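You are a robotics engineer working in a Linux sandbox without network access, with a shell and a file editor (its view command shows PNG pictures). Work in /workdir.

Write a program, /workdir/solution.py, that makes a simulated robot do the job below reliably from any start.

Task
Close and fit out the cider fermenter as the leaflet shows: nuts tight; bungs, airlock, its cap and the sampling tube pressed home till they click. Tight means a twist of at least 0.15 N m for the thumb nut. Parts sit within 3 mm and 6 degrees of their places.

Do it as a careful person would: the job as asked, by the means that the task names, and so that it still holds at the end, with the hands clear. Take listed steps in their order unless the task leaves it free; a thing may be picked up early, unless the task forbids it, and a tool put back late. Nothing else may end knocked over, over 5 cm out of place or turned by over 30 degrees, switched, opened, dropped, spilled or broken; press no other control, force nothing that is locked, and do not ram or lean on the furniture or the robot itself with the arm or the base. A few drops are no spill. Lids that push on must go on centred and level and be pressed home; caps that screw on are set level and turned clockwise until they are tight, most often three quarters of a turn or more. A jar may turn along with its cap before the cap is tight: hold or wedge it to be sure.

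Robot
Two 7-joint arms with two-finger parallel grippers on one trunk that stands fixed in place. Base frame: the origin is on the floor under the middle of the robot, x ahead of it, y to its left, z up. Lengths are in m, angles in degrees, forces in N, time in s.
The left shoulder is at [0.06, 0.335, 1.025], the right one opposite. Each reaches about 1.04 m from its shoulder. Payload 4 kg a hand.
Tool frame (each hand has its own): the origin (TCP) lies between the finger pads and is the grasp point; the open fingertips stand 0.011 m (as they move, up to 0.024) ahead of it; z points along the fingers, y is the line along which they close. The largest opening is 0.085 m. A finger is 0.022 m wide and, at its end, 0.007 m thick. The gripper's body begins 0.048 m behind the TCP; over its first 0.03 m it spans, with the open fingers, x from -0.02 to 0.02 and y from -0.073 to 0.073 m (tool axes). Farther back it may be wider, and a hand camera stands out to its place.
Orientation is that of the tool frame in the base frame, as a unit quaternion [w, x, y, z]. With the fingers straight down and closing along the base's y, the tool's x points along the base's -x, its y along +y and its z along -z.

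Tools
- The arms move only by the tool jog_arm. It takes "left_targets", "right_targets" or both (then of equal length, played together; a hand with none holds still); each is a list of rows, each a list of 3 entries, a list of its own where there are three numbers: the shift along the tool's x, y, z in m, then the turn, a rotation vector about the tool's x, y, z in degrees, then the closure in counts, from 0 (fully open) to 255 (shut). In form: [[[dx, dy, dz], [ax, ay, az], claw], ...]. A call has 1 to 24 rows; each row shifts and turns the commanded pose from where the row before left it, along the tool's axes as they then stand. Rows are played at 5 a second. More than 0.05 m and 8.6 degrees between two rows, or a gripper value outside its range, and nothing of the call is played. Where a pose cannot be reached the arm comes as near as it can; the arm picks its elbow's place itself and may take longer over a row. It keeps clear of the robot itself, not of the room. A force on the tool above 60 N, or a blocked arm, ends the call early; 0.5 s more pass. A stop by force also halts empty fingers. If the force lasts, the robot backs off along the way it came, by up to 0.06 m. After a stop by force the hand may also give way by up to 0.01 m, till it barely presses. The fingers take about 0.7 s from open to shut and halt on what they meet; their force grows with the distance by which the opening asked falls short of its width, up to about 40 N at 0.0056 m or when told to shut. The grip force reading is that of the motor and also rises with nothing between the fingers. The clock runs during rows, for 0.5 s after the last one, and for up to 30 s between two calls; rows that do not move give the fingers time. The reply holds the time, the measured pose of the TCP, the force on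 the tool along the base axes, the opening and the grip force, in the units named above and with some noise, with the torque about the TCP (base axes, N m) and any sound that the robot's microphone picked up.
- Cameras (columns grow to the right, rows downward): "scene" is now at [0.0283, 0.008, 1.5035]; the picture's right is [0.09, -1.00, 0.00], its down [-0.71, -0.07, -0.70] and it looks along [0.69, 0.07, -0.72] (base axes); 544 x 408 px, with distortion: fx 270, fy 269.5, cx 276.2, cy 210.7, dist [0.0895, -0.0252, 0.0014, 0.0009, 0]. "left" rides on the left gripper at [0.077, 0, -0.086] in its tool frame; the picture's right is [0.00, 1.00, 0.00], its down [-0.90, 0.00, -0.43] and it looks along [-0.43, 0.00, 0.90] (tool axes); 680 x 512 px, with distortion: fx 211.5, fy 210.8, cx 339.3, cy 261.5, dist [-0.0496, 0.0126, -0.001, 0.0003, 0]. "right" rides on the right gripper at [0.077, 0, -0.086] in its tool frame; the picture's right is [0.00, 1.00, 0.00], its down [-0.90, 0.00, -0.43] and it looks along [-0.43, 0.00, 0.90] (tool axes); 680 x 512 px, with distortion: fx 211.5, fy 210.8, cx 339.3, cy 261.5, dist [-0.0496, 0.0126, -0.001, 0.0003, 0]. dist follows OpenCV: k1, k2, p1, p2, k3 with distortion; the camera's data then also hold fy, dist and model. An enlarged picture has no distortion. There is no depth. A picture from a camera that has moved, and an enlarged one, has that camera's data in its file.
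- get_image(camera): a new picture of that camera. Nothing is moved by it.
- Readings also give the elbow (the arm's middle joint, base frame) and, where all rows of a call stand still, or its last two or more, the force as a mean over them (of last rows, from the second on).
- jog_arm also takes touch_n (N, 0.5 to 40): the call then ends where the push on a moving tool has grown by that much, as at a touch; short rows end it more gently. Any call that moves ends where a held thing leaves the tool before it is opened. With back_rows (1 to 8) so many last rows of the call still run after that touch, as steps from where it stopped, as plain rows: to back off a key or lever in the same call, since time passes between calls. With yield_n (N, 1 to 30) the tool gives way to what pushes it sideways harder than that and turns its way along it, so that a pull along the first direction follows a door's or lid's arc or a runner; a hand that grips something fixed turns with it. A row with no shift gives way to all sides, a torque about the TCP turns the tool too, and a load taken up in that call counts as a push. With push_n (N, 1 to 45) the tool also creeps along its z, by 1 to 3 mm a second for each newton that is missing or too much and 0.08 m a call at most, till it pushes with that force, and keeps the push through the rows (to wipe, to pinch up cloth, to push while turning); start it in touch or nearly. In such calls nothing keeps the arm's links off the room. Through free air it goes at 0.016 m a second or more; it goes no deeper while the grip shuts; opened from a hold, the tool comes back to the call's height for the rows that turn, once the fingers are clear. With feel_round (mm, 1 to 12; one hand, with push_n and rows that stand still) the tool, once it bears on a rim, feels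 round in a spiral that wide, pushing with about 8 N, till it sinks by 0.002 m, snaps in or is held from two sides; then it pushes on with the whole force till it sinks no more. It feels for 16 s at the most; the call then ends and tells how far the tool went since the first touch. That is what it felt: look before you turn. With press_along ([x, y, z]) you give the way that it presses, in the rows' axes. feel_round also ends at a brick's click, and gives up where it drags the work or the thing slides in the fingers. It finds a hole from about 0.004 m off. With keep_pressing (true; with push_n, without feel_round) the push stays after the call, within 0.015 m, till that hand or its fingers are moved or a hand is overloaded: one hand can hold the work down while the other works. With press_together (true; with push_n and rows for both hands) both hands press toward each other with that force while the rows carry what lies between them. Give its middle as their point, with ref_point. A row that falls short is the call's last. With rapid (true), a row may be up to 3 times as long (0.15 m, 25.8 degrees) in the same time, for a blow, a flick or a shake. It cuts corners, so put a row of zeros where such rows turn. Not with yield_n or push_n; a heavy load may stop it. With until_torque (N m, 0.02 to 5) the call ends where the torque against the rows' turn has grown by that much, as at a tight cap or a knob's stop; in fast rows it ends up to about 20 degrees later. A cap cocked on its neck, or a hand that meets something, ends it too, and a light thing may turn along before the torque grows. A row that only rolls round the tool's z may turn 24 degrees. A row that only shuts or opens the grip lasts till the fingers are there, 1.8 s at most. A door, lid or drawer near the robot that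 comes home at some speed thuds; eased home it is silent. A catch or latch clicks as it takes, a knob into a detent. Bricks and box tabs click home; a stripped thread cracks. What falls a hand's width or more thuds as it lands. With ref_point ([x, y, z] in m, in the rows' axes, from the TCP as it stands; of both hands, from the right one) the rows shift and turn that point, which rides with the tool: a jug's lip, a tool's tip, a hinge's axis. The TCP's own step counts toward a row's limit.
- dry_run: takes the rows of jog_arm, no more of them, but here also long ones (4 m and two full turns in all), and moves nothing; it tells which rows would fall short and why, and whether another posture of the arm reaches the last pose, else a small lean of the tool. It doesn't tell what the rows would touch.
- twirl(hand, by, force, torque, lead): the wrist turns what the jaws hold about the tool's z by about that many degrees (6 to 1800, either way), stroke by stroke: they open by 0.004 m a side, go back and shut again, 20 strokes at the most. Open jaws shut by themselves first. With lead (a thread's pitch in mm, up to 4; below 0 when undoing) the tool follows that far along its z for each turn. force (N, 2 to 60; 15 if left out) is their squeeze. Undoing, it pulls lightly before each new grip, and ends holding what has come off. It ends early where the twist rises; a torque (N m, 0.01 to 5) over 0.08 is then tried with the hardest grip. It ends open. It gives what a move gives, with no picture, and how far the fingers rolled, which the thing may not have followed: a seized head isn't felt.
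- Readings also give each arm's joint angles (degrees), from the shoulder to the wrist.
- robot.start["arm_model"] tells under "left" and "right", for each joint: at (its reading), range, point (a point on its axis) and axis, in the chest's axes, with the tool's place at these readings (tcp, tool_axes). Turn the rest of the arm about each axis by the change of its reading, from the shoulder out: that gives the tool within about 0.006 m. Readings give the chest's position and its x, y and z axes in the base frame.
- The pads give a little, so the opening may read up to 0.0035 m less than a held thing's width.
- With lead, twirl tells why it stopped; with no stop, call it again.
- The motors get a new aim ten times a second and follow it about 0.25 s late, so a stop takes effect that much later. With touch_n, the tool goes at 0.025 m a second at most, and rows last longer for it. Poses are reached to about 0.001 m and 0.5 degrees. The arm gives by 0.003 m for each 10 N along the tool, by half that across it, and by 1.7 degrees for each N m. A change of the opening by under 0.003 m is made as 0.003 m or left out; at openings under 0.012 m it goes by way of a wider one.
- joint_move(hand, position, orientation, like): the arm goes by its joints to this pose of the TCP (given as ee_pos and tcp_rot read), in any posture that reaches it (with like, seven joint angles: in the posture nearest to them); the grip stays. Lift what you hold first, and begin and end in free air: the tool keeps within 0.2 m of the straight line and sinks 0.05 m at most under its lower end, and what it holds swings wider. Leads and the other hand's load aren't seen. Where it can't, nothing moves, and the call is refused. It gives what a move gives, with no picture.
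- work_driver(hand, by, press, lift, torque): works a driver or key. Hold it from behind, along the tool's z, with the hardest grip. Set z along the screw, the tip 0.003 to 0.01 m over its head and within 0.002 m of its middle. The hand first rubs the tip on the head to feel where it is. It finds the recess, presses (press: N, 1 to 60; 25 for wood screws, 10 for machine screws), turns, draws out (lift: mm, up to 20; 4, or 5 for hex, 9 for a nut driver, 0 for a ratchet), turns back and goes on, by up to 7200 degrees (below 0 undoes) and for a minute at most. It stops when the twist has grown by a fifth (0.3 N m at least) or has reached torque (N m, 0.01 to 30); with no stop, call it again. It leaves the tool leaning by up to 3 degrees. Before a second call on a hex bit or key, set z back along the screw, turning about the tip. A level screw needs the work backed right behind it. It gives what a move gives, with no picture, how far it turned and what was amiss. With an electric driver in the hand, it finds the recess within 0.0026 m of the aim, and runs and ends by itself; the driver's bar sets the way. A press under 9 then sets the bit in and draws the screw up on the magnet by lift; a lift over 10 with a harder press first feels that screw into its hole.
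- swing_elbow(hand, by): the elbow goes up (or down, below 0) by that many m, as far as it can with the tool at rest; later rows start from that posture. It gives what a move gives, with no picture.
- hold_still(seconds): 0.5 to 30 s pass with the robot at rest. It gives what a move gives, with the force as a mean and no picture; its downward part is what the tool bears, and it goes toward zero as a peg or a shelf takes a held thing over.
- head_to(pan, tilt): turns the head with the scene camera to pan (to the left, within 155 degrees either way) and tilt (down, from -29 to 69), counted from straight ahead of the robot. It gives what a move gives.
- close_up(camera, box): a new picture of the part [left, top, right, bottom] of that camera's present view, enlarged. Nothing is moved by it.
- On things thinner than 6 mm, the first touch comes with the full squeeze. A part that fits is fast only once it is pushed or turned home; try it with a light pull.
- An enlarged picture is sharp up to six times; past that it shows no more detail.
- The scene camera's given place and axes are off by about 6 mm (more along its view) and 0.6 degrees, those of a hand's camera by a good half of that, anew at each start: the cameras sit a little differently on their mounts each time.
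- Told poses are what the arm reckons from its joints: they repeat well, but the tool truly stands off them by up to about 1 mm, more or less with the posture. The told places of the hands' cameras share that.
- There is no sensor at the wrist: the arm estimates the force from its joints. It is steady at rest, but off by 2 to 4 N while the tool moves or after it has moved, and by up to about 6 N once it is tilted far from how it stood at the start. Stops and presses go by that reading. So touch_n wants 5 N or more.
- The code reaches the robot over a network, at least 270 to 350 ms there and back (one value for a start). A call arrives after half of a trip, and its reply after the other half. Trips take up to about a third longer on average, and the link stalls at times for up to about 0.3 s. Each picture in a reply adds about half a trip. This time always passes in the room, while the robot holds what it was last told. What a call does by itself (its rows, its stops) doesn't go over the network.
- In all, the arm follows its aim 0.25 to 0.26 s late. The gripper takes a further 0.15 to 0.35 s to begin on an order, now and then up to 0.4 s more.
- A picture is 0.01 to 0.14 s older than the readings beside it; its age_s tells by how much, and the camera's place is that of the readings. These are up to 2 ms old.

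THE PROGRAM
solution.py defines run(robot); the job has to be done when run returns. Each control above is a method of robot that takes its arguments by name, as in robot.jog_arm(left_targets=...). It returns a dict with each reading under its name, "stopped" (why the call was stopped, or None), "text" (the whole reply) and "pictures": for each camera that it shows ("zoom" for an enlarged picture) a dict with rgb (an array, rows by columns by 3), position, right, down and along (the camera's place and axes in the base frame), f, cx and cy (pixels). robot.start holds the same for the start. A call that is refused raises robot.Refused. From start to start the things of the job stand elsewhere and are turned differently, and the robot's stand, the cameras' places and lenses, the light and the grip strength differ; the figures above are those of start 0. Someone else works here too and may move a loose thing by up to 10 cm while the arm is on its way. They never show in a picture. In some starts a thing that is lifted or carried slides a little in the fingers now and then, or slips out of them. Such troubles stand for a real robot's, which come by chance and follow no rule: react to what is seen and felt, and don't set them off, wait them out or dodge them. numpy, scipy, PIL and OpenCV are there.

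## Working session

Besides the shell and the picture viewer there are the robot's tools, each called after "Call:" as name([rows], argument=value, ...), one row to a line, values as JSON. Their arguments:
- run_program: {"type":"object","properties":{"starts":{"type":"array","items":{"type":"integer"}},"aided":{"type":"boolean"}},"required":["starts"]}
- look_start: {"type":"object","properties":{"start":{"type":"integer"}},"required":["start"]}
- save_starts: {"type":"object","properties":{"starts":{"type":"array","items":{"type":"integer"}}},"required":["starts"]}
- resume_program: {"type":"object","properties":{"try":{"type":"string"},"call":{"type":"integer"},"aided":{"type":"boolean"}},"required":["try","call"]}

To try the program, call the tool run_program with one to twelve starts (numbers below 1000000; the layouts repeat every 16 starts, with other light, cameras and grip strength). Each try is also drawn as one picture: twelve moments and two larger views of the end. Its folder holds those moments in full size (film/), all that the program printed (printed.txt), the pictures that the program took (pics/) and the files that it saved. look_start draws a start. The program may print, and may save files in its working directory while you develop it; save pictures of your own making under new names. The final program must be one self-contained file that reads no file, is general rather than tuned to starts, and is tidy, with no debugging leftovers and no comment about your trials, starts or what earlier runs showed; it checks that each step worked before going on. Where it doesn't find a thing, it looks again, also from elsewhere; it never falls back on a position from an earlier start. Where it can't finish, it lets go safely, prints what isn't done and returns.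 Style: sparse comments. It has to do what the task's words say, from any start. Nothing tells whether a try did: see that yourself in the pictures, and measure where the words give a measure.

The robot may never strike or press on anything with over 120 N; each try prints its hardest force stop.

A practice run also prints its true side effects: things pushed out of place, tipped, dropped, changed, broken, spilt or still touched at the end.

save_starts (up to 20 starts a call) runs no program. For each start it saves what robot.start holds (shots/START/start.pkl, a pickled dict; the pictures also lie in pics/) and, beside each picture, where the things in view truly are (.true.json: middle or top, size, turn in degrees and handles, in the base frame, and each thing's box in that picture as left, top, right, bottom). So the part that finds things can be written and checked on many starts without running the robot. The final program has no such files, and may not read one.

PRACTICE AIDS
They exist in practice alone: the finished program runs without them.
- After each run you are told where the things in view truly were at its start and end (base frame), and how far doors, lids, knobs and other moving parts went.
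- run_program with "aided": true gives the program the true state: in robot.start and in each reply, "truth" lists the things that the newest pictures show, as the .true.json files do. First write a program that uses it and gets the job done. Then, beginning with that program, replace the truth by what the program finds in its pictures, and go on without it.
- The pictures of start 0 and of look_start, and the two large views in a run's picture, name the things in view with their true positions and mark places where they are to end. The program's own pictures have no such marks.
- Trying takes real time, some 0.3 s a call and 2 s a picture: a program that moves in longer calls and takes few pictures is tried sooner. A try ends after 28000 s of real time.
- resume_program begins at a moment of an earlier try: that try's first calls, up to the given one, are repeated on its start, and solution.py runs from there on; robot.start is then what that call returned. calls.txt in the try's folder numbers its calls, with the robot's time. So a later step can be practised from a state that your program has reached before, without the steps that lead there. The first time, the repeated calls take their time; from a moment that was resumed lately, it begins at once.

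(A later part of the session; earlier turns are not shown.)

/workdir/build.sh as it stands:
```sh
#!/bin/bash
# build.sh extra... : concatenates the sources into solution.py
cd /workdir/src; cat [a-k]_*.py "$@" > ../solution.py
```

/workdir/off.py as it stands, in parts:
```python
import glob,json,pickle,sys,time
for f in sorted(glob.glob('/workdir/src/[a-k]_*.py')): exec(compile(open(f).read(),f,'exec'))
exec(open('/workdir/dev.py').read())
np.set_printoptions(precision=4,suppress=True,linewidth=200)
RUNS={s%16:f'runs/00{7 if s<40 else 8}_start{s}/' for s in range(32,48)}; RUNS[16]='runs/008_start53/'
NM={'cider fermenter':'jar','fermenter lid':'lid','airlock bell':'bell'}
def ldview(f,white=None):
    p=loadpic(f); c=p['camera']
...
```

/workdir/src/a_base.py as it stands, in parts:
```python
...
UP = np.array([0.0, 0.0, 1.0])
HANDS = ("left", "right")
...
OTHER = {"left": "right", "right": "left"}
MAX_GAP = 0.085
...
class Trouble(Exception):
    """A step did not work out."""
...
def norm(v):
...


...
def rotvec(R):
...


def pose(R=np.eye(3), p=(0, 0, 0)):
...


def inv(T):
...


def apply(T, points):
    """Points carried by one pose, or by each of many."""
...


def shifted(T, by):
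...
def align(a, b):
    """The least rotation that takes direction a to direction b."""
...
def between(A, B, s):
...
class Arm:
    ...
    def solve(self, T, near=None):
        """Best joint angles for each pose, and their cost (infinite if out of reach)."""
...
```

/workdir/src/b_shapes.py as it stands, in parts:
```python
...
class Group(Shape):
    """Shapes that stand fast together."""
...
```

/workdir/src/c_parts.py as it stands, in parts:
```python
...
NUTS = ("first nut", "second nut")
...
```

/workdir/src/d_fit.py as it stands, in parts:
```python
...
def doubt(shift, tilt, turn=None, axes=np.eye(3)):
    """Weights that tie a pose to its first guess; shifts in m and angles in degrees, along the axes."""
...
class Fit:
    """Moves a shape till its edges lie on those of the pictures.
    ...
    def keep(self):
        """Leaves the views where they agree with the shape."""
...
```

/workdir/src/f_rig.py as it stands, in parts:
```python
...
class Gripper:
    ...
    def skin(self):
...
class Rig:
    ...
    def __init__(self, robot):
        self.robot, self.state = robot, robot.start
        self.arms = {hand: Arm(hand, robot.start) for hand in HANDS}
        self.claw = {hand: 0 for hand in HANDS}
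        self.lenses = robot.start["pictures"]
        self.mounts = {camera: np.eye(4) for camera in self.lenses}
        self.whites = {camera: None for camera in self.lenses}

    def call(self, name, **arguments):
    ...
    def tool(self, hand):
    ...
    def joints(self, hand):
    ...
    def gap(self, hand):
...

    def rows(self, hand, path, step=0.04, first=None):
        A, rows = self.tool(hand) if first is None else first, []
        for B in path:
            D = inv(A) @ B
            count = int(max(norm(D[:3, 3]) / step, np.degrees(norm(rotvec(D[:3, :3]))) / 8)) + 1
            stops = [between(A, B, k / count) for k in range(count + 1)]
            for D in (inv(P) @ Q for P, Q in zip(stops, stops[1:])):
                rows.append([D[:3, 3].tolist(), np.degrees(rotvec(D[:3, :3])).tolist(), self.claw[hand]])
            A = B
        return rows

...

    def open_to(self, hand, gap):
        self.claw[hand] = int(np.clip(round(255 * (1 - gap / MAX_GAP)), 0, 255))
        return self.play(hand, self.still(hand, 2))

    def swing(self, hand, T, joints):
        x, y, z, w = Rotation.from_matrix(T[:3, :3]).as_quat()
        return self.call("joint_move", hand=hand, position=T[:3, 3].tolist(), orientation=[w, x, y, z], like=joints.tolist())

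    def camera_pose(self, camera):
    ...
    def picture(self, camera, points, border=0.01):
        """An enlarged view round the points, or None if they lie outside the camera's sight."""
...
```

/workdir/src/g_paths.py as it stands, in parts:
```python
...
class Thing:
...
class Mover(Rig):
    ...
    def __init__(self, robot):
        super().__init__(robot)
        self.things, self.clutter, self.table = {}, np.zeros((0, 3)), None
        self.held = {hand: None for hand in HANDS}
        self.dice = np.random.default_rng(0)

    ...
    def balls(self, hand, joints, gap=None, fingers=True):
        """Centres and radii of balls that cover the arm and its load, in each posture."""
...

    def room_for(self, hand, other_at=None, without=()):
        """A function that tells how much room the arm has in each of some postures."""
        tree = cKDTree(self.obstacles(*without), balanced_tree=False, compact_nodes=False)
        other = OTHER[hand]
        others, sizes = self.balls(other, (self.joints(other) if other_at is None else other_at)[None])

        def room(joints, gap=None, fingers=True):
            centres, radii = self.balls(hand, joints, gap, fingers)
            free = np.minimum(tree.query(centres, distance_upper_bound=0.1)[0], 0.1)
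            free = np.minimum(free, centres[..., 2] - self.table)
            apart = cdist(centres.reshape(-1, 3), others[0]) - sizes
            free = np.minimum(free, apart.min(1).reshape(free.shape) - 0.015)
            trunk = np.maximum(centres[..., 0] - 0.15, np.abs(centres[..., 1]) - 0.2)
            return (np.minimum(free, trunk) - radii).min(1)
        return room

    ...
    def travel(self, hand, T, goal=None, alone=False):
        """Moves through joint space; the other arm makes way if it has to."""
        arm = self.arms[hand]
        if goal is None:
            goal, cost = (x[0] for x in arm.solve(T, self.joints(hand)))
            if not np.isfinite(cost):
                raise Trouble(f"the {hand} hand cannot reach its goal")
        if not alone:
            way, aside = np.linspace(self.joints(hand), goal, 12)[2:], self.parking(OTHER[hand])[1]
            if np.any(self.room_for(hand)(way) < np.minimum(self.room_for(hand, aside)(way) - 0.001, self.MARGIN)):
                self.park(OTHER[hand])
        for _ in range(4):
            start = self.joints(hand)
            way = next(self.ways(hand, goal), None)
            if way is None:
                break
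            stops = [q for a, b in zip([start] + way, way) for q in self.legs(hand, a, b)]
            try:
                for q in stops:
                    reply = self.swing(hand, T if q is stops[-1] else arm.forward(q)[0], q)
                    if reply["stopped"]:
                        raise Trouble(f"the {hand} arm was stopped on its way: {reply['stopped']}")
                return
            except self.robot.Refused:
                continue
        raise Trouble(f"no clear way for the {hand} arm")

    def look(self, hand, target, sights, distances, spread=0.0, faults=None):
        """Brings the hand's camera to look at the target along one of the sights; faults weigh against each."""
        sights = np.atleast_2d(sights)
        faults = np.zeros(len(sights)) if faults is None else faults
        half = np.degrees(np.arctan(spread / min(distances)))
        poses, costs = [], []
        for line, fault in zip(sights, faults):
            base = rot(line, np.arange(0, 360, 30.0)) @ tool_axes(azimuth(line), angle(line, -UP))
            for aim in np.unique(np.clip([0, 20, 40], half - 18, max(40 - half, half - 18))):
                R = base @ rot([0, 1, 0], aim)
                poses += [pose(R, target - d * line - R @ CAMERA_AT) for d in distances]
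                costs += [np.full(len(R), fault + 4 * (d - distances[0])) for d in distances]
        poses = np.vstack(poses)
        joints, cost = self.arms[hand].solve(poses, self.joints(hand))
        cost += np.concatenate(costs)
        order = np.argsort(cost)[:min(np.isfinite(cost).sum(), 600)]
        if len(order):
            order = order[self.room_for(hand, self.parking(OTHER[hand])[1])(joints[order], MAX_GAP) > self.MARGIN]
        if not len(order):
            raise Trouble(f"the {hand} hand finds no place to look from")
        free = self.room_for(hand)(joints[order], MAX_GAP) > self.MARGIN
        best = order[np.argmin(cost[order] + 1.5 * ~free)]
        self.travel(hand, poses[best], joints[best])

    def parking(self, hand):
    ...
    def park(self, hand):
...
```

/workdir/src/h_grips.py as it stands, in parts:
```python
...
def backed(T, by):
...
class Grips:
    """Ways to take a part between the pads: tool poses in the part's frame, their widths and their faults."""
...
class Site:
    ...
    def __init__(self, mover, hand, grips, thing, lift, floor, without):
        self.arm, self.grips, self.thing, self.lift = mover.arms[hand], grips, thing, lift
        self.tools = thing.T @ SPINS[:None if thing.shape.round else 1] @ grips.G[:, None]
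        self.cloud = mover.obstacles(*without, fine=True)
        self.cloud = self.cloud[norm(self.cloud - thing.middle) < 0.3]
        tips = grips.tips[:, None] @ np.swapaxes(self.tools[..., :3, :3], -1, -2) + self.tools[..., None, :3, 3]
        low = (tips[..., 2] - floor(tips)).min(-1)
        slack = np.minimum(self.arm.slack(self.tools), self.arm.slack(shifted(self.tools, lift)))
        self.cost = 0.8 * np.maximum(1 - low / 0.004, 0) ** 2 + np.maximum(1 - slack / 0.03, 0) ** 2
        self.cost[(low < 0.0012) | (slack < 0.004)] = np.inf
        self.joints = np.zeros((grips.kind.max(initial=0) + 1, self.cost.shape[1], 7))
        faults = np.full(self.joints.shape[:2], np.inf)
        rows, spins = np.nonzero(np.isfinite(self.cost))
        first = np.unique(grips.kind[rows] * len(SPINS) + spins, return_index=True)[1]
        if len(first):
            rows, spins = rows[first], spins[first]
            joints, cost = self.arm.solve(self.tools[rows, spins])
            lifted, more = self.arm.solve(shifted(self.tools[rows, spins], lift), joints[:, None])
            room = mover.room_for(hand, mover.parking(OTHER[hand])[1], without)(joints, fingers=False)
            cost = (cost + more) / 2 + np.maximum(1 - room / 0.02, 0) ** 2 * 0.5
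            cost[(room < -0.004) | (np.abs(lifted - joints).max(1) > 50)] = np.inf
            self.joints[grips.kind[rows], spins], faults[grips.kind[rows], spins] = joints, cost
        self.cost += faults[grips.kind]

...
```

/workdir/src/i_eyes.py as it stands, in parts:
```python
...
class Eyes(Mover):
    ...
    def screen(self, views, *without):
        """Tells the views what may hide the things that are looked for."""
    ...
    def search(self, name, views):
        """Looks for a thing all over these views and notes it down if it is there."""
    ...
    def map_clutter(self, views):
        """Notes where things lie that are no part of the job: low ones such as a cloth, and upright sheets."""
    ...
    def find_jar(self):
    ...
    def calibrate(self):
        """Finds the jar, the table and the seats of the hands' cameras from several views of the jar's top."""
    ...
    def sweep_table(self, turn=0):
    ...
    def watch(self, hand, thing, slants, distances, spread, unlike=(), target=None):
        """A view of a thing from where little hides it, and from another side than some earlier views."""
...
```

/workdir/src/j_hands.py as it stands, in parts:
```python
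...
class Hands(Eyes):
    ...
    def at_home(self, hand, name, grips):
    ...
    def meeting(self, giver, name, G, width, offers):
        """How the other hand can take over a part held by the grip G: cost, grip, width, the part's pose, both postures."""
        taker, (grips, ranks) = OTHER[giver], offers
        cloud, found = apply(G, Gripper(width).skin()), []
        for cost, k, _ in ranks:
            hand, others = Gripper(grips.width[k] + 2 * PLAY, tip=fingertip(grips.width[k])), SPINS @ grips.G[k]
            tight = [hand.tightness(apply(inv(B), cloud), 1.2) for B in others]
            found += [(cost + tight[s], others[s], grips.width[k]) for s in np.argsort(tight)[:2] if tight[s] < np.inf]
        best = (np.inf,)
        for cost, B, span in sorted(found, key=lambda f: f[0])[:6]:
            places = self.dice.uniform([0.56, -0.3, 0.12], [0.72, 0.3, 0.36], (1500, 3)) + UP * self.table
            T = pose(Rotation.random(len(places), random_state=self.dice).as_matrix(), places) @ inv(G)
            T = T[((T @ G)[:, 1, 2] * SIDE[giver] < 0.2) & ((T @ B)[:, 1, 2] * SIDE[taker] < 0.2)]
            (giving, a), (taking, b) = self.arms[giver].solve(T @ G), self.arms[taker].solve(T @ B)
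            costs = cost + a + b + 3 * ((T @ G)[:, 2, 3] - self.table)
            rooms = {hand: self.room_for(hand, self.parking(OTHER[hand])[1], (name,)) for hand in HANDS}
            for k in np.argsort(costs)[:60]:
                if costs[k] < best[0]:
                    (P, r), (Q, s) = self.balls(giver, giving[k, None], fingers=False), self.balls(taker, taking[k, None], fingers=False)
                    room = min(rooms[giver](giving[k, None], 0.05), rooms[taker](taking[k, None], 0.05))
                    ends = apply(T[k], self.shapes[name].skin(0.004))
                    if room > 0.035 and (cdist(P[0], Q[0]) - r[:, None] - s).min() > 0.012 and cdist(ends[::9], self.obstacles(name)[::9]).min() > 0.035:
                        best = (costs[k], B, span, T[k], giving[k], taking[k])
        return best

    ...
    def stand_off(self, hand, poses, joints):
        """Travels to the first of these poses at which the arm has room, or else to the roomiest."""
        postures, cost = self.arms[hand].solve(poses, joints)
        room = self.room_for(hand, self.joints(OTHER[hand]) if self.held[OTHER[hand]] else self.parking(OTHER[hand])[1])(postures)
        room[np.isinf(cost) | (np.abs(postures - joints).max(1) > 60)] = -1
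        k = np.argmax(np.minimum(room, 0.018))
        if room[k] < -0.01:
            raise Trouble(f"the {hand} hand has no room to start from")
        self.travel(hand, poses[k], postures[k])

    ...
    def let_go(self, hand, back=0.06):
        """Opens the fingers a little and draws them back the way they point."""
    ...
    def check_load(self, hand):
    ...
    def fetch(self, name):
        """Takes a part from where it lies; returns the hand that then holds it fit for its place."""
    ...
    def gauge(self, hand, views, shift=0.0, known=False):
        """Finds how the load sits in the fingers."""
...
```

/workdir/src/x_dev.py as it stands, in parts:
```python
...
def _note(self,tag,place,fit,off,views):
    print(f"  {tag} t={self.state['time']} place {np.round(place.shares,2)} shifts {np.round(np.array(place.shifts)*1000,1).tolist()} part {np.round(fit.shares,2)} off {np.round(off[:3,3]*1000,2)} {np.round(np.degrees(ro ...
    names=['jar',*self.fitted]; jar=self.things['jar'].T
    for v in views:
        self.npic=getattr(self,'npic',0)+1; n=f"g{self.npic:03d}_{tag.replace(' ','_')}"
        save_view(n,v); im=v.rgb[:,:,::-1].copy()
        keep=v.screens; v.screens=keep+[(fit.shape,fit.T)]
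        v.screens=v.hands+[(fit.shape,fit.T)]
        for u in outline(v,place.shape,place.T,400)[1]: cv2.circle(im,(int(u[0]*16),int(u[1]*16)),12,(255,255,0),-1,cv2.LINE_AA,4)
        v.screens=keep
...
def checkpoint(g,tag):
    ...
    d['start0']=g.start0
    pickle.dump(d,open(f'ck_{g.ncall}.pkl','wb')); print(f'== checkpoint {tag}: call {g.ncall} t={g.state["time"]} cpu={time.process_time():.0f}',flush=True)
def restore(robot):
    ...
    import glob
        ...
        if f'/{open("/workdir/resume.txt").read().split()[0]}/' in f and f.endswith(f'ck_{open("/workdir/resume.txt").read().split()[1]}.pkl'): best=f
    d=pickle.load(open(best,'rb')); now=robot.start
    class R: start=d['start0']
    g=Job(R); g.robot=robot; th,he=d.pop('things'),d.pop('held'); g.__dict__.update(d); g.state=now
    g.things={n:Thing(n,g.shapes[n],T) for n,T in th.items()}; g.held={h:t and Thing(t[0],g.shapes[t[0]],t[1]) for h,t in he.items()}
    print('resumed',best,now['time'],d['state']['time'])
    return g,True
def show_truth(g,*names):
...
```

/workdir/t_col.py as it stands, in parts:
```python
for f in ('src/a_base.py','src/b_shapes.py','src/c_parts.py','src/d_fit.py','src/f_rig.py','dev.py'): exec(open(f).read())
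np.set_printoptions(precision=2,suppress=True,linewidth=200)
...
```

Call:
run_program(starts=[0,10], aided=true)

```text
start 0: the program ran to its end; ended at 92 s after 59 calls; force stops 0; side effects: none; picture: runs/010_start0/film.png
truly, at the start (base frame, m): cider fermenter middle [0.728, 0.057, 0.828], turned -101.0 degrees; seal ring middle [0.881, -0.321, 0.752], turned -46.0 degrees; fermenter lid middle [0.805, 0.382, 0.771], turned -90.0 degrees; airlock bell middle [0.708, -0.318, 0.767], turned 42.0 degrees; thermometer middle [0.69, -0.217, 0.761], turned 20.0 degrees; thumb nut middle [0.729, 0.204, 0.749], turned 153.0 degrees; thumb nut middle [0.567, 0.232, 0.749], turned 67.0 degrees; red bung middle [0.666, 0.488, 0.764], turned -90.0 degrees; blue bung middle [0.666, 0.436, 0.764], turned -90.0 degrees; yellow bung middle [0.668, 0.533, 0.753], turned 108.0 degrees; airlock body middle [0.584, 0.055, 0.756], turned -51.0 degrees; airlock cap middle [0.728, -0.395, 0.76], turned -177.0 degrees; sampling tube middle [0.714, -0.154, 0.81], turned -76.0 degrees
truly, at the end (base frame, m): cider fermenter middle [0.728, 0.057, 0.828], turned -101.0 degrees; seal ring middle [0.881, -0.321, 0.752], turned -46.0 degrees; fermenter lid middle [0.805, 0.382, 0.771], turned -90.0 degrees; airlock bell middle [0.708, -0.318, 0.767], turned 42.0 degrees; thermometer middle [0.69, -0.217, 0.761], turned 20.0 degrees; thumb nut middle [0.729, 0.204, 0.749], turned 153.0 degrees; thumb nut middle [0.567, 0.232, 0.749], turned 67.0 degrees; red bung middle [0.666, 0.488, 0.764], turned -90.0 degrees; blue bung middle [0.666, 0.436, 0.764], turned -90.0 degrees; yellow bung middle [0.668, 0.533, 0.753], turned 108.0 degrees; airlock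 body middle [0.584, 0.055, 0.756], turned -51.0 degrees; airlock cap middle [0.728, -0.395, 0.76], turned -177.0 degrees; sampling tube middle [0.714, -0.154, 0.81], turned -76.0 degrees; airlock board middle [0.736, -0.246, 0.78], turned -76.0 degrees
.2]
[0.0, 0.0, -5.0] n1 s5       t=70.3 e=[0.2 0.4 0.5] r=[-0.12 -0.1  -0.22] q=[ 29.9  38.9   0.2  61.3   5.2  55.2 -12. ] F=[1.  1.8 1.3]
[0.0, 0.0, 5.0] n1 s5        t=72.4 e=[ 0.  -0.1  0.1] r=[-0.12 -0.1  -0.22] q=[ 29.9  38.8   0.1  60.8   5.2  56.  -12. ] F=[1.1 1.3 0.5]
[0.0, 0.0, -2.0] n2 s0       t=73.7 e=[ 0.2  0.  -0.6] r=[-0.12 -0.1  -0.22] q=[ 29.9  38.9   0.2  61.    5.2  55.6 -12. ] F=[0.8 1.  0.6]
[0.0, 0.0, -2.0] n2 s0       t=75.0 e=[0.4 0.2 0.2] r=[-0.12 -0.1  -0.22] q=[ 29.9  38.9   0.2  61.2   5.2  55.4 -12. ] F=[0.9 0.8 0.5]
[0.0, 0.0, -2.0] n2 s0       t=76.4 e=[ 0.2  0.4 -0.4] r=[-0.14  0.01 -0.22] q=[ 29.9  39.    0.2  61.5   5.2  55.  -12.1] F=[0.6 0.7 0.4]
[0.0, 0.0, -2.0] n2 s0       t=77.7 e=[0.2 0.2 0.1] r=[-0.14  0.01 -0.22] q=[ 29.9  39.1   0.2  61.7   5.2  54.8 -12.1] F=[ 0.3  0.9 -0.2]
[0.0, 0.0, -2.0] n2 s0       t=79.0 e=[ 0.1  0.4 -0.1] r=[-0.14  0.01 -0.22] q=[ 29.9  39.1   0.2  62.    5.2  54.4 -12.1] F=[ 0.4  0.3 -0.2]
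[0.0, 0.0, -2.0] n2 s0       t=80.2 e=[0.2 0.2 0.2] r=[-0.14  0.01 -0.22] q=[ 29.9  39.2   0.2  62.3   5.3  54.1 -12.1] F=[ 0.4  0.3 -0.2]
[0.0, 0.0, -2.0] n2 s0       t=81.5 e=[ 0.4  0.5 -0.4] r=[-0.14  0.01 -0.22] q=[ 30.   39.3   0.2  62.5   5.3  53.7 -12.2] F=[0.5 0.1 0.2]
[0.0, 0.0, -2.0] n2 s0       t=82.9 e=[0.5 0.4 0.2] r=[-0.14  0.01 -0.22] q=[ 30.   39.3   0.2  62.7   5.3  53.5 -12.2] F=[0.7 0.9 0. ]
[0.0, 20.0, 0.0] n1 s0       t=84.1 e=[-0.3  0.5  0.2] r=[-0.08  0.13 -0.08] q=[ 31.7  40.8   0.5  59.8   5.5  55.1 -13.7] F=[ 0.   0.5 -0.3]
[0.0, -20.0, 0.0] n1 s0      t=85.4 e=[0.6 0.2 0. ] r=[-0.08  0.13 -0.08] q=[ 29.7  39.3   0.   62.7   5.1  53.5 -12. ] F=[0.5 0.1 0.1]
[0.0, 20.0, 0.0] n1 s0       t=86.6 e=[-0.2  0.2  0.1] r=[-0.08  0.13 -0.08] q=[ 31.7  40.8   0.4  59.8   5.5  55.1 -13.6] F=[2.8 0.9 0.7]
[0.0, -20.0, 0.0] n1 s0      t=87.8 e=[ 0.4 -0.1  0.4] r=[-0.08  0.13 -0.08] q=[ 29.7  39.3   0.   62.7   5.1  53.5 -11.9] F=[1.1 0.3 0.4]
[20.0, 0.0, 0.0] n1 s0       t=88.9 e=[-0.2  0.6  0. ] r=[-0.1   0.13  0.03] q=[ 28.7  42.1  -0.3  57.5   4.7  56.  -10.6] F=[0.9 0.7 0.2]
[-20.0, 0.0, 0.0] n1 s0      t=90.0 e=[ 0.7 -0.7  0.5] r=[-0.04 -0.09 -0.09] q=[ 29.7  39.2   0.   62.8   5.2  53.5 -11.9] F=[1.7 0.8 0. ]
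[20.0, 0.0, 0.0] n1 s0       t=91.0 e=[ 0.4 -0.3  0.4] r=[-0.08  0.13 -0.08] q=[ 28.6  42.1  -0.3  57.4   4.7  56.1 -10.6] F=[1.2 2.1 0.9]
[-20.0, 0.0, 0.0] n1 s0      t=92.2 e=[-0.1 -0.1  0. ] r=[ 0.05  0.04 -0.06] q=[ 29.8  39.2   0.   63.    5.2  53.3 -12. ] F=[0.5 0.9 1.3]

start 10: the program ran to its end; ended at 86 s after 58 calls; force stops 0; side effects: none; picture: runs/010_start10/film.png
truly, at the start (base frame, m): cider fermenter middle [0.66, 0.02, 0.828], turned -90.0 degrees; seal ring middle [0.824, -0.283, 0.754], turned -100.0 degrees; fermenter lid middle [0.776, 0.343, 0.771], turned -89.0 degrees; airlock bell middle [0.554, -0.326, 0.749], turned 107.0 degrees; thermometer middle [0.516, -0.065, 0.798], turned -57.0 degrees; thumb nut middle [0.63, 0.163, 0.749], turned -15.0 degrees; thumb nut middle [0.743, 0.161, 0.749], turned 143.0 degrees; red bung middle [0.634, 0.444, 0.764], turned -89.0 degrees; blue bung middle [0.636, 0.392, 0.764], turned -89.0 degrees; yellow bung middle [0.534, 0.296, 0.753], turned -137.0 degrees; airlock body middle [0.541, 0.031, 0.756], turned -72.0 degrees; airlock cap middle [0.727, -0.438, 0.758], turned 97.0 degrees; sampling tube middle [0.68, -0.196, 0.81], turned -71.0 degrees
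truly, at the end (base frame, m): cider fermenter middle [0.66, 0.02, 0.828], turned -90.0 degrees; seal ring middle [0.824, -0.283, 0.754], turned -100.0 degrees; fermenter lid middle [0.776, 0.343, 0.771], turned -89.0 degrees; airlock bell middle [0.554, -0.326, 0.749], turned 107.0 degrees; thermometer middle [0.516, -0.065, 0.798], turned -57.0 degrees; thumb nut middle [0.63, 0.163, 0.749], turned -15.0 degrees; thumb nut middle [0.743, 0.161, 0.749], turned 143.0 degrees; red bung middle [0.634, 0.444, 0.764], turned -89.0 degrees; blue bung middle [0.636, 0.392, 0.764], turned -89.0 degrees; yellow bung middle [0.534, 0.296, 0.753], turned -137.0 degrees; airlock body middle [0.541, 0.031, 0.756], turned -72.0 degrees; airlock cap middle [0.727, -0.438, 0.758], turned 97.0 degrees; sampling tube middle [0.68, -0.196, 0.81], turned -71.0 degrees; airlock board middle [0.712, -0.286, 0.78], turned -71.0 degrees; lid board middle [0.732, 0.342, 0.752], turned -89.0 degrees
 0.5  0.5] r=[-0.14  0.23  0.15] q=[ 29.2  39.1  -1.1  61.    5.8  55.7 -12. ] F=[-1.4  0.4 -1.9]
[0.0, 0.0, 5.0] n1 s5        t=66.5 e=[-0.4  0.4  0.2] r=[-0.14  0.23  0.15] q=[ 29.2  38.9  -1.1  60.4   5.8  56.4 -11.9] F=[-1.2 -1.  -2.6]
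[0.0, 0.0, -2.0] n2 s0       t=67.8 e=[-0.2  0.4  0.2] r=[-0.14  0.23  0.15] q=[ 29.2  39.   -1.1  60.7   5.8  56.1 -12. ] F=[-1.9 -1.4 -1.8]
[0.0, 0.0, -2.0] n2 s0       t=69.0 e=[-0.4  0.6  0.3] r=[-0.14  0.23  0.15] q=[ 29.2  39.1  -1.1  60.9   5.8  55.8 -12. ] F=[-2.1 -1.3 -1.3]
[0.0, 0.0, -2.0] n2 s0       t=70.3 e=[-0.2  0.7  0.5] r=[-0.14  0.23  0.15] q=[ 29.3  39.1  -1.1  61.1   5.8  55.5 -12. ] F=[-1.8 -0.9 -1.1]
[0.0, 0.0, -2.0] n2 s0       t=71.5 e=[0.  0.4 0.6] r=[-0.14  0.23  0.15] q=[ 29.2  39.1  -1.1  61.5   5.9  55.1 -12.1] F=[-3.3 -0.6 -1.3]
[0.0, 0.0, -2.0] n2 s0       t=72.8 e=[-0.4  0.3 -0.7] r=[-0.14  0.23  0.15] q=[ 29.2  39.3  -1.   61.8   5.9  54.8 -12.1] F=[-3.1 -1.1 -0.7]
[0.0, 0.0, -2.0] n2 s0       t=74.0 e=[-0.2  0.4  0. ] r=[-0.14  0.23  0.15] q=[ 29.3  39.3  -1.   62.    5.9  54.5 -12.1] F=[-2.9 -1.  -1.2]
[0.0, 0.0, -2.0] n2 s0       t=75.2 e=[-0.2  0.4 -0.1] r=[-0.14  0.23  0.15] q=[ 29.3  39.3  -1.   62.2   5.9  54.2 -12.2] F=[-3.3 -0.7 -0.7]
[0.0, 0.0, -2.0] n2 s0       t=76.5 e=[ 0.5 -0.1 -0.4] r=[-0.14  0.23  0.15] q=[ 29.2  39.5  -1.   62.5   5.9  53.8 -12.1] F=[-3.1  0.  -1.3]
[0.0, 20.0, 0.0] n1 s0       t=77.7 e=[0.  0.4 0.2] r=[-0.14  0.23  0.15] q=[ 31.2  41.   -0.6  59.5   6.3  55.4 -13.8] F=[-1.   0.5 -2.4]
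[0.0, -20.0, 0.0] n1 s0      t=78.8 e=[0.2 0.3 0.1] r=[-0.14  0.23  0.15] q=[ 29.2  39.4  -1.   62.4   5.9  53.9 -12.1] F=[ 0.9  1.4 -1.5]
[0.0, 20.0, 0.0] n1 s0       t=80.0 e=[ 0.2  0.7 -0.4] r=[-0.14  0.23  0.15] q=[ 31.2  41.1  -0.6  59.4   6.3  55.4 -13.8] F=[-0.3  0.5  0.7]
[0.0, -20.0, 0.0] n1 s0      t=81.2 e=[ 0.4 -0.3  0.2] r=[-0.14  0.23  0.15] q=[ 29.2  39.4  -1.   62.5   5.9  53.8 -12.1] F=[-0.9  1.1 -0.7]
[20.0, 0.0, 0.0] n1 s0       t=82.2 e=[-0.4 -0.1  0. ] r=[-0.16  0.34  0.15] q=[ 28.1  42.1  -1.3  57.3   5.4  56.3 -10.8] F=[-1.6  1.  -1.1]
[-20.0, 0.0, 0.0] n1 s0      t=83.4 e=[0.2 0.6 0.4] r=[-0.14  0.23  0.15] q=[ 29.3  39.4  -1.   62.4   5.9  53.8 -12.2] F=[-0.6 -0.2  1.5]
[20.0, 0.0, 0.0] n1 s0       t=84.4 e=[ 0.1 -0.2  0.1] r=[-0.16  0.34  0.15] q=[ 28.1  42.2  -1.3  57.2   5.4  56.4 -10.8] F=[-3.4  0.  -1.1]
[-20.0, 0.0, 0.0] n1 s0      t=85.6 e=[-0.3  0.1 -0.1] r=[-0.12  0.12  0.14] q=[ 29.3  39.4  -1.   62.6   5.9  53.7 -12.2] F=[ 0.1  1.4 -0.9]
```

```bash
cd /workdir; cut -c1-130 runs/010_start0/printed.txt | head -42
```

```text
start                        t=16.9 e=[-0.1 -0.1 -0.4] r=[-0.12 -0.1  -0.22] q=[ 30.   38.7   0.2  60.9   5.2  55.9 -12. ] F=[1.7 
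[0.0, 0.0, 0.0] n1 s0        t=18.0 e=[-0.1 -0.1 -0.3] r=[-0.12 -0.1  -0.22] q=[ 30.   38.7   0.2  60.9   5.2  55.9 -12. ] F=[1.8 
[0.0, 0.0, 0.0] n1 s0        t=19.1 e=[-0.1 -0.1 -0.4] r=[-0.12 -0.1  -0.22] q=[ 30.   38.7   0.2  60.9   5.2  55.9 -12. ] F=[1.8 
[0.0, 0.0, 0.0] n1 s0        t=20.3 e=[-0.1 -0.1 -0.3] r=[-0.12 -0.1  -0.22] q=[ 30.   38.7   0.2  60.9   5.2  55.9 -12. ] F=[1.7 
hold                         t=23.1 e=[-0.1 -0.1 -0.3] r=[-0.12 -0.1  -0.22] q=[ 30.   38.7   0.2  60.9   5.2  55.9 -12. ] F=[1.7 
[0.3, 0.0, 0.0] n1 s0        t=24.2 e=[ 0.  -0.1 -0.5] r=[-0.14  0.01 -0.22] q=[ 29.9  38.9   0.2  60.7   5.1  56.  -11.9] F=[1.2 
[0.3, 0.0, 0.0] n1 s0        t=25.4 e=[-0.6  0.1  0.3] r=[-0.14  0.01 -0.22] q=[ 29.9  38.8   0.2  60.7   5.1  56.  -11.9] F=[1.4 
[0.3, 0.0, 0.0] n1 s0        t=26.4 e=[0.3 0.  0. ] r=[-0.14  0.01 -0.22] q=[ 29.9  39.    0.2  60.4   5.1  56.1 -11.9] F=[1.5 1.8
[0.3, 0.0, 0.0] n1 s0        t=27.5 e=[0.  0.  0.2] r=[-0.14  0.01 -0.22] q=[ 29.9  38.9   0.2  60.5   5.1  56.1 -11.9] F=[1.6 1.8
[0.3, 0.0, 0.0] n1 s0        t=28.6 e=[-0.3  0.   0.2] r=[-0.14  0.01 -0.22] q=[ 29.9  38.9   0.2  60.5   5.1  56.1 -11.9] F=[1.6 
[0.3, 0.0, 0.0] n1 s0        t=29.9 e=[ 0.6  0.3 -0.1] r=[-0.14  0.01 -0.22] q=[ 29.8  39.1   0.2  60.2   5.1  56.2 -11.8] F=[1.8 
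[-0.3, 0.0, 0.0] n1 s0       t=31.0 e=[0.8 0.3 0. ] r=[-0.14  0.01 -0.22] q=[ 29.8  39.1   0.2  60.2   5.1  56.2 -11.8] F=[1.8 1.8
[-0.3, 0.0, 0.0] n1 s0       t=32.1 e=[0.  0.2 0.2] r=[-0.14  0.01 -0.22] q=[ 29.9  38.9   0.2  60.5   5.1  56.1 -11.9] F=[1.4 1.8
[-0.3, 0.0, 0.0] n1 s0       t=33.2 e=[0.4 0.2 0. ] r=[-0.14  0.01 -0.22] q=[ 29.9  38.9   0.2  60.5   5.1  56.1 -11.9] F=[1.5 1.8
[-0.3, 0.0, 0.0] n1 s0       t=34.4 e=[0.6 0.2 0.1] r=[-0.14  0.01 -0.22] q=[ 29.9  38.9   0.2  60.5   5.1  56.1 -11.9] F=[1.4 1.8
[-0.3, 0.0, 0.0] n1 s0       t=35.5 e=[0.  0.2 0.1] r=[-0.14  0.01 -0.22] q=[ 29.9  38.8   0.2  60.7   5.2  56.  -11.9] F=[1.6 1.7
[-0.3, 0.0, 0.0] n1 s0       t=36.6 e=[ 0.3  0.2 -0.1] r=[-0.14  0.01 -0.22] q=[ 29.9  38.8   0.2  60.7   5.1  56.  -11.9] F=[1.6 
[0.0, 0.5, 0.0] n1 s0        t=37.8 e=[ 0.3 -0.3  0. ] r=[-0.14  0.01 -0.22] q=[ 29.9  38.8   0.2  60.7   5.1  56.  -11.9] F=[1.6 
[0.0, 0.5, 0.0] n1 s0        t=38.9 e=[-0.1  0.2  0.3] r=[-0.14  0.01 -0.22] q=[ 30.1  38.9   0.2  60.6   5.2  56.1 -12. ] F=[1.8 
[0.0, 0.5, 0.0] n1 s0        t=40.1 e=[-0.1  0.4  0.3] r=[-0.14  0.01 -0.22] q=[ 30.1  38.9   0.2  60.5   5.2  56.1 -12.1] F=[1.6 
[0.0, 0.5, 0.0] n1 s0        t=41.3 e=[-0.1 -0.1 -0.1] r=[-0.14  0.01 -0.22] q=[ 30.1  38.9   0.2  60.5   5.2  56.1 -12.1] F=[1.5 
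[0.0, -0.5, 0.0] n1 s0       t=42.3 e=[-0.1  0.4  0. ] r=[-0.14  0.01 -0.22] q=[ 30.1  38.9   0.2  60.5   5.2  56.1 -12.1] F=[1.5 
[0.0, -0.5, 0.0] n1 s0       t=43.4 e=[-0.1 -0.2  0. ] r=[-0.14  0.01 -0.22] q=[ 30.   38.9   0.2  60.6   5.2  56.  -12. ] F=[1.3 
[0.0, -0.5, 0.0] n1 s0       t=44.6 e=[-0.2  0.4  0.1] r=[-0.14  0.01 -0.22] q=[ 30.   38.9   0.2  60.6   5.2  56.  -12. ] F=[1.3 
[0.0, -0.5, 0.0] n1 s0       t=45.7 e=[0.1 0.1 0. ] r=[-0.14  0.01 -0.22] q=[ 29.9  38.8   0.2  60.8   5.1  56.  -11.9] F=[1.1 1.7
[0.0, 0.0, -5.0] n1 s0       t=46.9 e=[0.3 0.3 0.4] r=[-0.14  0.01 -0.22] q=[ 29.9  39.    0.2  61.3   5.2  55.2 -12. ] F=[1.1 1.1
[0.0, 0.0, 5.0] n1 s0        t=48.0 e=[0.  0.1 0.4] r=[-0.14  0.01 -0.22] q=[ 29.9  38.8   0.2  60.8   5.1  56.  -11.9] F=[1.1 0.8
[0.0, 0.0, -5.0] n1 s0       t=49.1 e=[ 0.3  0.4 -0.3] r=[-0.14  0.01 -0.22] q=[ 30.   39.    0.2  61.3   5.2  55.2 -12. ] F=[0.5 
[0.0, 0.0, 5.0] n1 s0        t=50.2 e=[0.1 0.2 0.2] r=[-0.14  0.01 -0.22] q=[ 29.9  38.8   0.2  60.7   5.2  56.  -11.9] F=[-0.2  0
[0.0, 0.0, -5.0] n1 s0       t=51.3 e=[0.3 0.1 0.3] r=[-0.14  0.01 -0.22] q=[ 29.9  38.9   0.2  61.3   5.2  55.2 -12. ] F=[ 0.5 -0
[0.0, 0.0, 5.0] n1 s0        t=52.5 e=[-0.1 -0.2  0.2] r=[-0.25 -0.01 -0.24] q=[ 29.9  38.8   0.2  60.7   5.2  56.  -11.9] F=[0.9 
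[0.0, 0.0, -5.0] n5 s0       t=54.3 e=[ 0.4  0.2 -0.7] r=[-0.25 -0.01 -0.24] q=[ 29.9  39.    0.2  61.3   5.2  55.2 -12. ] F=[1.6 
[0.0, 0.0, 5.0] n5 s0        t=56.2 e=[ 0.2  0.2 -0.1] r=[-0.14  0.01 -0.22] q=[ 29.9  38.8   0.2  60.7   5.2  56.  -11.9] F=[ 2.4
[0.0, 0.0, -5.0] n5 s0       t=58.1 e=[-0.3  0.1  0.5] r=[-0.14  0.01 -0.22] q=[ 30.   38.9   0.2  61.5   5.2  55.1 -12. ] F=[2.2 
[0.0, 0.0, 5.0] n5 s0        t=60.1 e=[-0.3 -0.2  0. ] r=[-0.14  0.01 -0.22] q=[ 29.9  38.7   0.2  60.9   5.2  55.9 -11.9] F=[1.6 
[0.0, 0.0, -5.0] n5 s0       t=62.0 e=[ 0.1 -0.1 -0.4] r=[-0.25 -0.01 -0.24] q=[ 29.9  39.    0.2  61.4   5.2  55.1 -12. ] F=[1.9 
[0.0, 0.0, 5.0] n5 s0        t=64.0 e=[ 0.  -0.2 -0.2] r=[-0.12 -0.1  -0.22] q=[ 29.9  38.8   0.2  60.8   5.2  55.9 -11.9] F=[1.6 
[0.0, 0.0, -5.0] n1 s5       t=66.2 e=[0.2 0.1 0.2] r=[-0.12 -0.1  -0.22] q=[ 29.9  38.9   0.2  61.4   5.2  55.2 -12. ] F=[1.3 1.5
[0.0, 0.0, 5.0] n1 s5        t=68.2 e=[ 0.3  0.1 -0.1] r=[-0.12 -0.1  -0.22] q=[ 29.9  38.8   0.2  60.7   5.2  56.  -11.9] F=[1.2 
[0.0, 0.0, -5.0] n1 s5       t=70.3 e=[0.2 0.4 0.5] r=[-0.12 -0.1  -0.22] q=[ 29.9  38.9   0.2  61.3   5.2  55.2 -12. ] F=[1.  1.8
[0.0, 0.0, 5.0] n1 s5        t=72.4 e=[ 0.  -0.1  0.1] r=[-0.12 -0.1  -0.22] q=[ 29.9  38.8   0.1  60.8   5.2  56.  -12. ] F=[1.1 
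[0.0, 0.0, -2.0] n2 s0       t=73.7 e=[ 0.2  0.  -0.6] r=[-0.12 -0.1  -0.22] q=[ 29.9  38.9   0.2  61.    5.2  55.6 -12. ] F=[0.8 
```

```bash
cd /workdir; python3 - <<'EOF'
import re
def sub(f,a,b,c=1):
    s=open(f).read(); assert a in s,(f,a); open(f,'w').write(s.replace(a,b,c))
f='src/f_rig.py'
sub(f,'''        self.claw = {hand: 0 for hand in HANDS}
''','''        self.claw = {hand: 0 for hand in HANDS}
        self.aims = {hand: self.tool(hand) for hand in HANDS}
''')
s=open(f).read()
a=s.index('    def rows(self'); b=s.index('    def open_to(')
s=s[:a]+'''    def rows(self, hand, path, step):
        A, rows = self.aims[hand], []
        for B in path:
            D = inv(A) @ B
            if norm(D[:3, 3]) > 0.2:
                raise Trouble(f"the {hand} hand is far from where it should be")
            count = int(max(norm(D[:3, 3]) / step, np.degrees(norm(rotvec(D[:3, :3]))) / 8)) + 1
            stops = [between(A, B, k / count) for k in range(count + 1)]
            for D in (inv(P) @ Q for P, Q in zip(stops, stops[1:])):
                rows.append([D[:3, 3].tolist(), np.degrees(rotvec(D[:3, :3])).tolist(), self.claw[hand]])
            A = B
        return rows

    def play(self, hand, rows, **options):
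        """Plays rows, and keeps track of the commanded pose from which the next ones will count."""
        for k in range(0, len(rows), 24):
            reply = self.call("jog_arm", **{hand + "_targets": rows[k:k + 24]}, **options)
            for shift, turn, _ in rows[k:k + 24]:
                self.aims[hand] = self.aims[hand] @ pose(Rotation.from_rotvec(turn, degrees=True).as_matrix(), shift)
            if reply["stopped"] or {"push_n", "yield_n"} & set(options):
                self.aims[hand] = self.tool(hand)
            if reply["stopped"]:
                break
        return reply

    def still(self, hand, count):
        return [[[0, 0, 0], [0, 0, 0], self.claw[hand]]] * count

    def slide(self, hand, *path, step=0.04, **options):
        return self.play(hand, self.rows(hand, path, step), **options)

    def settle(self, hand, T, step=0.02):
        """Goes to a pose in free air, and makes up for what the arm fell short."""
        for _ in range(3):
            reply = self.slide(hand, T, step=step)
            off = inv(self.tool(hand)) @ T
            there = norm(off[:3, 3]) < 0.0012 and norm(rotvec(off[:3, :3])) < 0.01
            self.aims[hand] = between(self.aims[hand], self.tool(hand), 0.25 if there else 0.8)
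            if reply["stopped"] or there:
                break
        if reply["stopped"] or norm(off[:3, 3]) > 0.003:
            raise Trouble(f"the {hand} hand did not get to its place ({reply['stopped']})")

'''+s[b:]
s=s.replace('''        return self.call("joint_move", hand=hand, position=T[:3, 3].tolist(), orientation=[w, x, y, z], like=joints.tolist())
''','''        reply = self.call("joint_move", hand=hand, position=T[:3, 3].tolist(), orientation=[w, x, y, z], like=joints.tolist())
        self.aims[hand] = self.tool(hand) if reply["stopped"] else T.copy()
        return reply
''')
open(f,'w').write(s)

f='src/g_paths.py'
sub(f,'''        self.dice = np''','''        self.claims = {hand: [] for hand in HANDS}
        self.dice = np''')
sub(f,'''    def room_for(self, hand, other_at=None, without=()):
        """A function that tells how much room the arm has in each of some postures."""''','''    def busy(self, hand):
        return bool(self.held[hand] or self.claims[hand])

    def room_for(self, hand, aside=False, without=()):
        """A function that tells how much room the arm has in each of some postures; an idle other arm may be set aside."""''')
sub(f,'''        others, sizes = self.balls(other, (self.joints(other) if other_at is None else other_at)[None])
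''','''        postures = [self.parking(other)[1]] if aside and not self.busy(other) else [self.joints(other), *self.claims[other]]
        others, sizes = self.balls(other, np.array(postures))
        others, sizes = others.reshape(-1, 3), np.tile(sizes, len(postures))
''')
sub(f,'others[0]) - sizes','others) - sizes')
sub(f,'''        if not alone:
            way, aside = np.linspace(self.joints(hand), goal, 12)[2:], self.parking(OTHER[hand])[1]
            if np.any(self.room_for(hand)(way) < np.minimum(self.room_for(hand, aside)(way) - 0.001, self.MARGIN)):''','''        if not alone and not self.busy(OTHER[hand]):
            way = np.linspace(self.joints(hand), goal, 12)[2:]
            if np.any(self.room_for(hand)(way) < np.minimum(self.room_for(hand, True)(way) - 0.001, self.MARGIN)):''')
sub(f,'self.room_for(hand, self.parking(OTHER[hand])[1])(joints[order], MAX_GAP)','self.room_for(hand, True)(joints[order], MAX_GAP)')
sub(f,'''        order = np.argsort(cost)[:min(np.isfinite(cost).sum(), 600)]
        if len(order):
            order = order[self.room_for(hand, True)(joints[order], MAX_GAP) > self.MARGIN]
        if not len(order):
            raise Trouble(f"the {hand} hand finds no place to look from")
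''','''        ranks, room, order = np.argsort(cost)[:np.isfinite(cost).sum()], self.room_for(hand, True), []
        while len(ranks) and not len(order):
            order, ranks = ranks[:400][room(joints[ranks[:400]], MAX_GAP) > self.MARGIN], ranks[400:]
        if not len(order):
            raise Trouble(f"the {hand} hand finds no place to look from")
''')
sub('src/h_grips.py','mover.room_for(hand, mover.parking(OTHER[hand])[1], without)','mover.room_for(hand, None, without)')
f='src/j_hands.py'
sub(f,'self.room_for(hand, self.parking(OTHER[hand])[1], (name,))','self.room_for(hand, None, (name,))')
sub(f,'self.room_for(hand, self.joints(OTHER[hand]) if self.held[OTHER[hand]] else self.parking(OTHER[hand])[1])(postures)','self.room_for(hand, True)(postures)')
f='src/g_paths.py'
sub(f,'''    def room_for(self, hand, aside=False, without=()):
        """A function that tells how much room the arm has in each of some postures; an idle other arm may be set aside."""''','''    def room_for(self, hand, aside=False, without=(), alone=False):
        """A function that tells how much room the arm has in each of some postures.

        The other arm counts as parked if this one is to be alone, or if it is idle and may be set aside."""''')
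sub(f,'if aside and not self.busy(other) else','if alone or (aside and not self.busy(other)) else')
sub('src/h_grips.py','mover.room_for(hand, None, without)','mover.room_for(hand, without=without, alone=True)')
sub('src/j_hands.py','self.room_for(hand, None, (name,))','self.room_for(hand, without=(name,), alone=True)')
EOF
sed -i 's/\[a-k\]/[a-m]/' build.sh off.py
grep -n "room_for" src/*.py | cut -c1-170; cat runs/009_start0/calls.txt | sed -n '50,60p' | cut -c1-150
```

```text
src/g_paths.py:50:    def room_for(self, hand, aside=False, without=(), alone=False):
src/g_paths.py:81:        arm, start, room = self.arms[hand], self.joints(hand), self.room_for(hand)
src/g_paths.py:110:            if np.any(self.room_for(hand)(way) < np.minimum(self.room_for(hand, True)(way) - 0.001, self.MARGIN)):
src/g_paths.py:143:        ranks, room, order = np.argsort(cost)[:np.isfinite(cost).sum()], self.room_for(hand, True), []
src/g_paths.py:148:        free = self.room_for(hand)(joints[order], MAX_GAP) > self.MARGIN
src/h_grips.py:71:            room = mover.room_for(hand, without=without, alone=True)(joints, fingers=False)
src/j_hands.py:56:            rooms = {hand: self.room_for(hand, without=(name,), alone=True) for hand in HANDS}
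src/j_hands.py:97:        room = self.room_for(hand, True)(postures)
src/j_hands.py:150:        room = np.where(np.isinf(cost), -0.05, self.room_for(hand)(joints)).reshape(-1, 4)
50 117.8 s joint_move
51 118.2 s close_up
52 121.2 s joint_move
53 121.5 s close_up
54 125.3 s joint_move
55 125.7 s close_up
56 158.5 s joint_move
57 158.9 s close_up
58 162.2 s joint_move
59 164.0 s joint_move
60 164.3 s close_up
```

```bash
cd /workdir; git init -q . 2>/dev/null; printf 'runs\nshots\nsv\npics\nstart0\nsolution.py\n' > .gitignore; git add -A >/dev/null; git commit -qm wip; git mv src/k_job.py src/k_place.py
cat > src/k_place.py <<'EOF'


# ---------------------------------------------------------------- putting things in their places

class Placer(Hands):
    """Lines a held part up with its place, under both hands' cameras, and puts it in."""

    def register(self, views, *without):
        """Lines the views up with the jar and what is on it."""
        names = [n for n in ("jar", *self.fitted) if n not in without]
        first = self.things["jar"].T
        group = Group([(self.shapes[n], inv(first) @ self.things[n].T) for n in names])
        self.screen(views, *names)
        for view in views:
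            view.screens += [(load.shape, self.tool(hand) @ load.T) for hand, load in self.held.items() if load]
        fit = Fit(group, first, views, doubt((0.001, 0.001, 0.0002), 0.03, 0.5), slack=3, count=400)
        fit.shifts = [T[:3, 3] - view.eye for T, view in zip(fit.poses, views)]
        for name in ("jar", *self.fitted):
            self.things[name].T = fit.T @ inv(first) @ self.things[name].T
        return fit.keep()

    def aim(self, hand, height):
        """The tool pose that puts the load so high above its place."""
        load = self.held[hand]
        now, goal = self.aims[hand] @ load.T, shifted(self.home(load.name), UP * height)
        if load.shape.round:
            goal[:3, :3] = align(now[:3, 2], goal[:3, 2]) @ now[:3, :3]
        return goal @ inv(load.T)

    def height(self, hand):
        load = self.held[hand]
        return (self.tool(hand) @ load.T)[2, 3] - self.home(load.name)[2, 3]

    def bring(self, hand):
        """Carries the load to just above its place."""
        load = self.held[hand]
        grips = Grips(inv(load.T)[None], np.array([self.widths[hand]]), np.zeros(1), np.zeros(1, int))
        cost, tool, joints = self.at_home(hand, load.name, grips).best(0, 0.5)
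        if cost == np.inf:
            raise Trouble(f"the {load.name} cannot be put in as it is held")
        over = shifted(tool, UP * (self.fittings[load.name].entry + 0.012))
        starts = np.array([shifted(backed(over, b), UP * h) for b, h in ((0, 0.03), (0.02, 0.02), (0.03, 0.04), (0.05, 0.06))])
        self.claims[hand] = list(self.arms[hand].solve(np.array([tool, over, backed(tool, 0.05)]), joints)[0])
        self.make_way(OTHER[hand])
        self.stand_off(hand, starts, joints)
        self.check_load(hand)
        self.settle(hand, over)

    def make_way(self, hand):
        if self.room_for(hand)(self.joints(hand)[None])[0] < self.MARGIN:
            claims, self.claims[OTHER[hand]] = self.claims[OTHER[hand]], []
            self.park(hand)
            self.claims[OTHER[hand]] = claims

    def sights(self, hand, name, height):
        """The middle and the size of what has to be seen of a part at that height above its place."""
        shape, home = self.shapes[name], self.home(name)
        points = np.vstack([apply(shifted(home, UP * height), shape.skin(0.004)), apply(home, UP * self.fittings[name].entry)])
        middle = (points.min(0) + points.max(0)) / 2
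        return middle, max(norm(points - middle).max() + 0.015, 0.04)

    def measure(self, hand, views, known=True):
        """Finds the load and its place in the same views; returns how far the load's estimate had to move."""
        self.check_load(hand)
        before, place = self.held[hand].T, self.register(views)
        fit = self.gauge(hand, views, 0 if known else place.shifts[0], known)
        self.note(self.held[hand].name, place, fit, inv(before) @ self.held[hand].T, views)
        if place.share < 0.3 or fit.share < 0.3:
            self.held[hand].T = before
            raise Trouble(f"the {self.held[hand].name} and its place could not be made out")
        return inv(before) @ self.held[hand].T

    def line_up(self, hand):
        """Looks at the load and its place from several sides, till the one hangs right above the other."""
        load, watcher = self.held[hand], OTHER[hand]
        entry = self.fittings[load.name].entry
        target, spread = self.sights(hand, load.name, entry + 0.01)
        thing, near = Thing(load.name, load.shape, self.tool(hand) @ load.T), max(0.17, 2.1 * spread)
        self.open_to(watcher, MAX_GAP)
        views = [self.picture(hand, target, spread)]
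        for _ in range(2):
            views.append(self.watch(watcher, thing, (40, 52, 64), [near, near + 0.04, near + 0.09], spread, views, target))
        for turn in range(4):
            change = self.measure(hand, views, turn > 0)
            self.settle(hand, self.aim(hand, entry + 0.005))
            if turn and norm(change[:2, 3]) < 0.0005 and norm(rotvec(change[:3, :3])) < 0.015:
                return
            views = [self.picture(h, target, spread) for h in (hand, watcher)]

    def glance(self, hand):
        target, spread = self.sights(hand, self.held[hand].name, self.height(hand))
        return self.measure(hand, [self.picture(h, target, spread) for h in (hand, OTHER[hand])])

    def lower(self, hand, height, touch=6):
        """Lowers the load to that height, or till it bears on something."""
        return self.slide(hand, self.aim(hand, height), step=0.0015, touch_n=touch)

    def note(self, *a):
        pass
EOF
cat > src/l_job.py <<'EOF'


# ---------------------------------------------------------------- the job

class Job(Placer):
    def survey(self):
        for hand in HANDS:
            self.park(hand)
        self.find_jar()
        self.calibrate()
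        views = self.sweep_table()
        for name in (*self.BOARDS, "lid", "seal ring", "red bung", "blue bung", "yellow bung", "airlock cap", "bell", *NUTS,
                     "sampling tube", "airlock body", "thermometer"):
            self.search(name, views)
        self.map_clutter(views)
EOF
python3 - <<'EOF'
s=open('/workdir/src/x_dev.py').read()
s=s.replace("g.state=now\n","g.state=now\n    if 'aims' not in d: g.aims={h:g.tool(h) for h in HANDS}\n")
s=s.replace("""    print('resumed'""","""    print('resumed'""")
# find the checkpoint by the time of the resumed moment
a=s.index("    import glob\n"); b=s.index("    d=pickle.load(open(best")
s=s[:a]+'''    import glob
    best=None
    for f in sorted(glob.glob('/workdir/runs/*/ck_*.pkl'),key=os.path.getmtime,reverse=True):
        m=f[:-3]+'txt'
        k=json.load(open(m)) if os.path.exists(m) else None
        if k and all(norm(np.array(k[h])-robot.start[h+'_ee_pos'])<0.0008 for h in HANDS) and abs(k['t']-robot.start['time'])<3: best=f; break
'''+s[b:]
s=s.replace("""    pickle.dump(d,open(f'ck_{g.ncall}.pkl','wb'));""","""    json.dump(dict(t=g.state['time'],**{h:list(g.state[h+'_ee_pos']) for h in HANDS}),open(f'ck_{g.ncall}.txt','w'))
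    d['state']={k:v for k,v in d['state'].items() if k!='pictures'}
    pickle.dump(d,open(f'ck_{g.ncall}.pkl','wb'));""")
s=s.replace("""    print(f"  {tag} t=""","""    print(f"  g{getattr(self,'npic',0)+1} {tag} t=""")
open('/workdir/src/x_dev.py','w').write(s)
import pickle,json,glob
EOF
cat > /tmp/mk.py <<'EOF'
exec(open('off.py').read())
for f in glob.glob('runs/009*/ck_*.pkl'):
    d=pickle.load(open(f,'rb')); st=d['state']
    json.dump(dict(t=st['time'],**{h:list(st[h+'_ee_pos']) for h in HANDS}),open(f[:-3]+'txt','w')); print(f,st['time'])
EOF
python3 /tmp/mk.py
cat > src/x_t1.py <<'EOF'
def run(robot):
    g,res=restore(robot)
    if not res: g.survey(); checkpoint(g,'survey')
    for name in ('seal ring','lid'):
        if name in g.fitted: continue
        hand=g.fetch(name); print(name,hand,g.gap(hand))
        g.bring(hand); g.line_up(hand)
        r=g.lower(hand,g.fittings[name].drop-0.002*(name=='lid')); print('height',g.height(hand),r['stopped'])
        g.glance(hand); print('height',g.height(hand))
        g.let_go(hand); g.things[name]=Thing(name,g.shapes[name],g.home(name)); g.fitted.append(name); g.claims[hand]=[]
        show_truth(g,'ring','lid','cider')
        checkpoint(g,name)
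    for h in HANDS: g.park(h)
EOF
./build.sh x_log.py x_dev.py x_t1.py
```

```text
runs/009_start0/ck_55.pkl 125.3
runs/009_start10/ck_54.pkl 124.6bash: git: command not found
bash: git: command not found
bash: git: command not found
```

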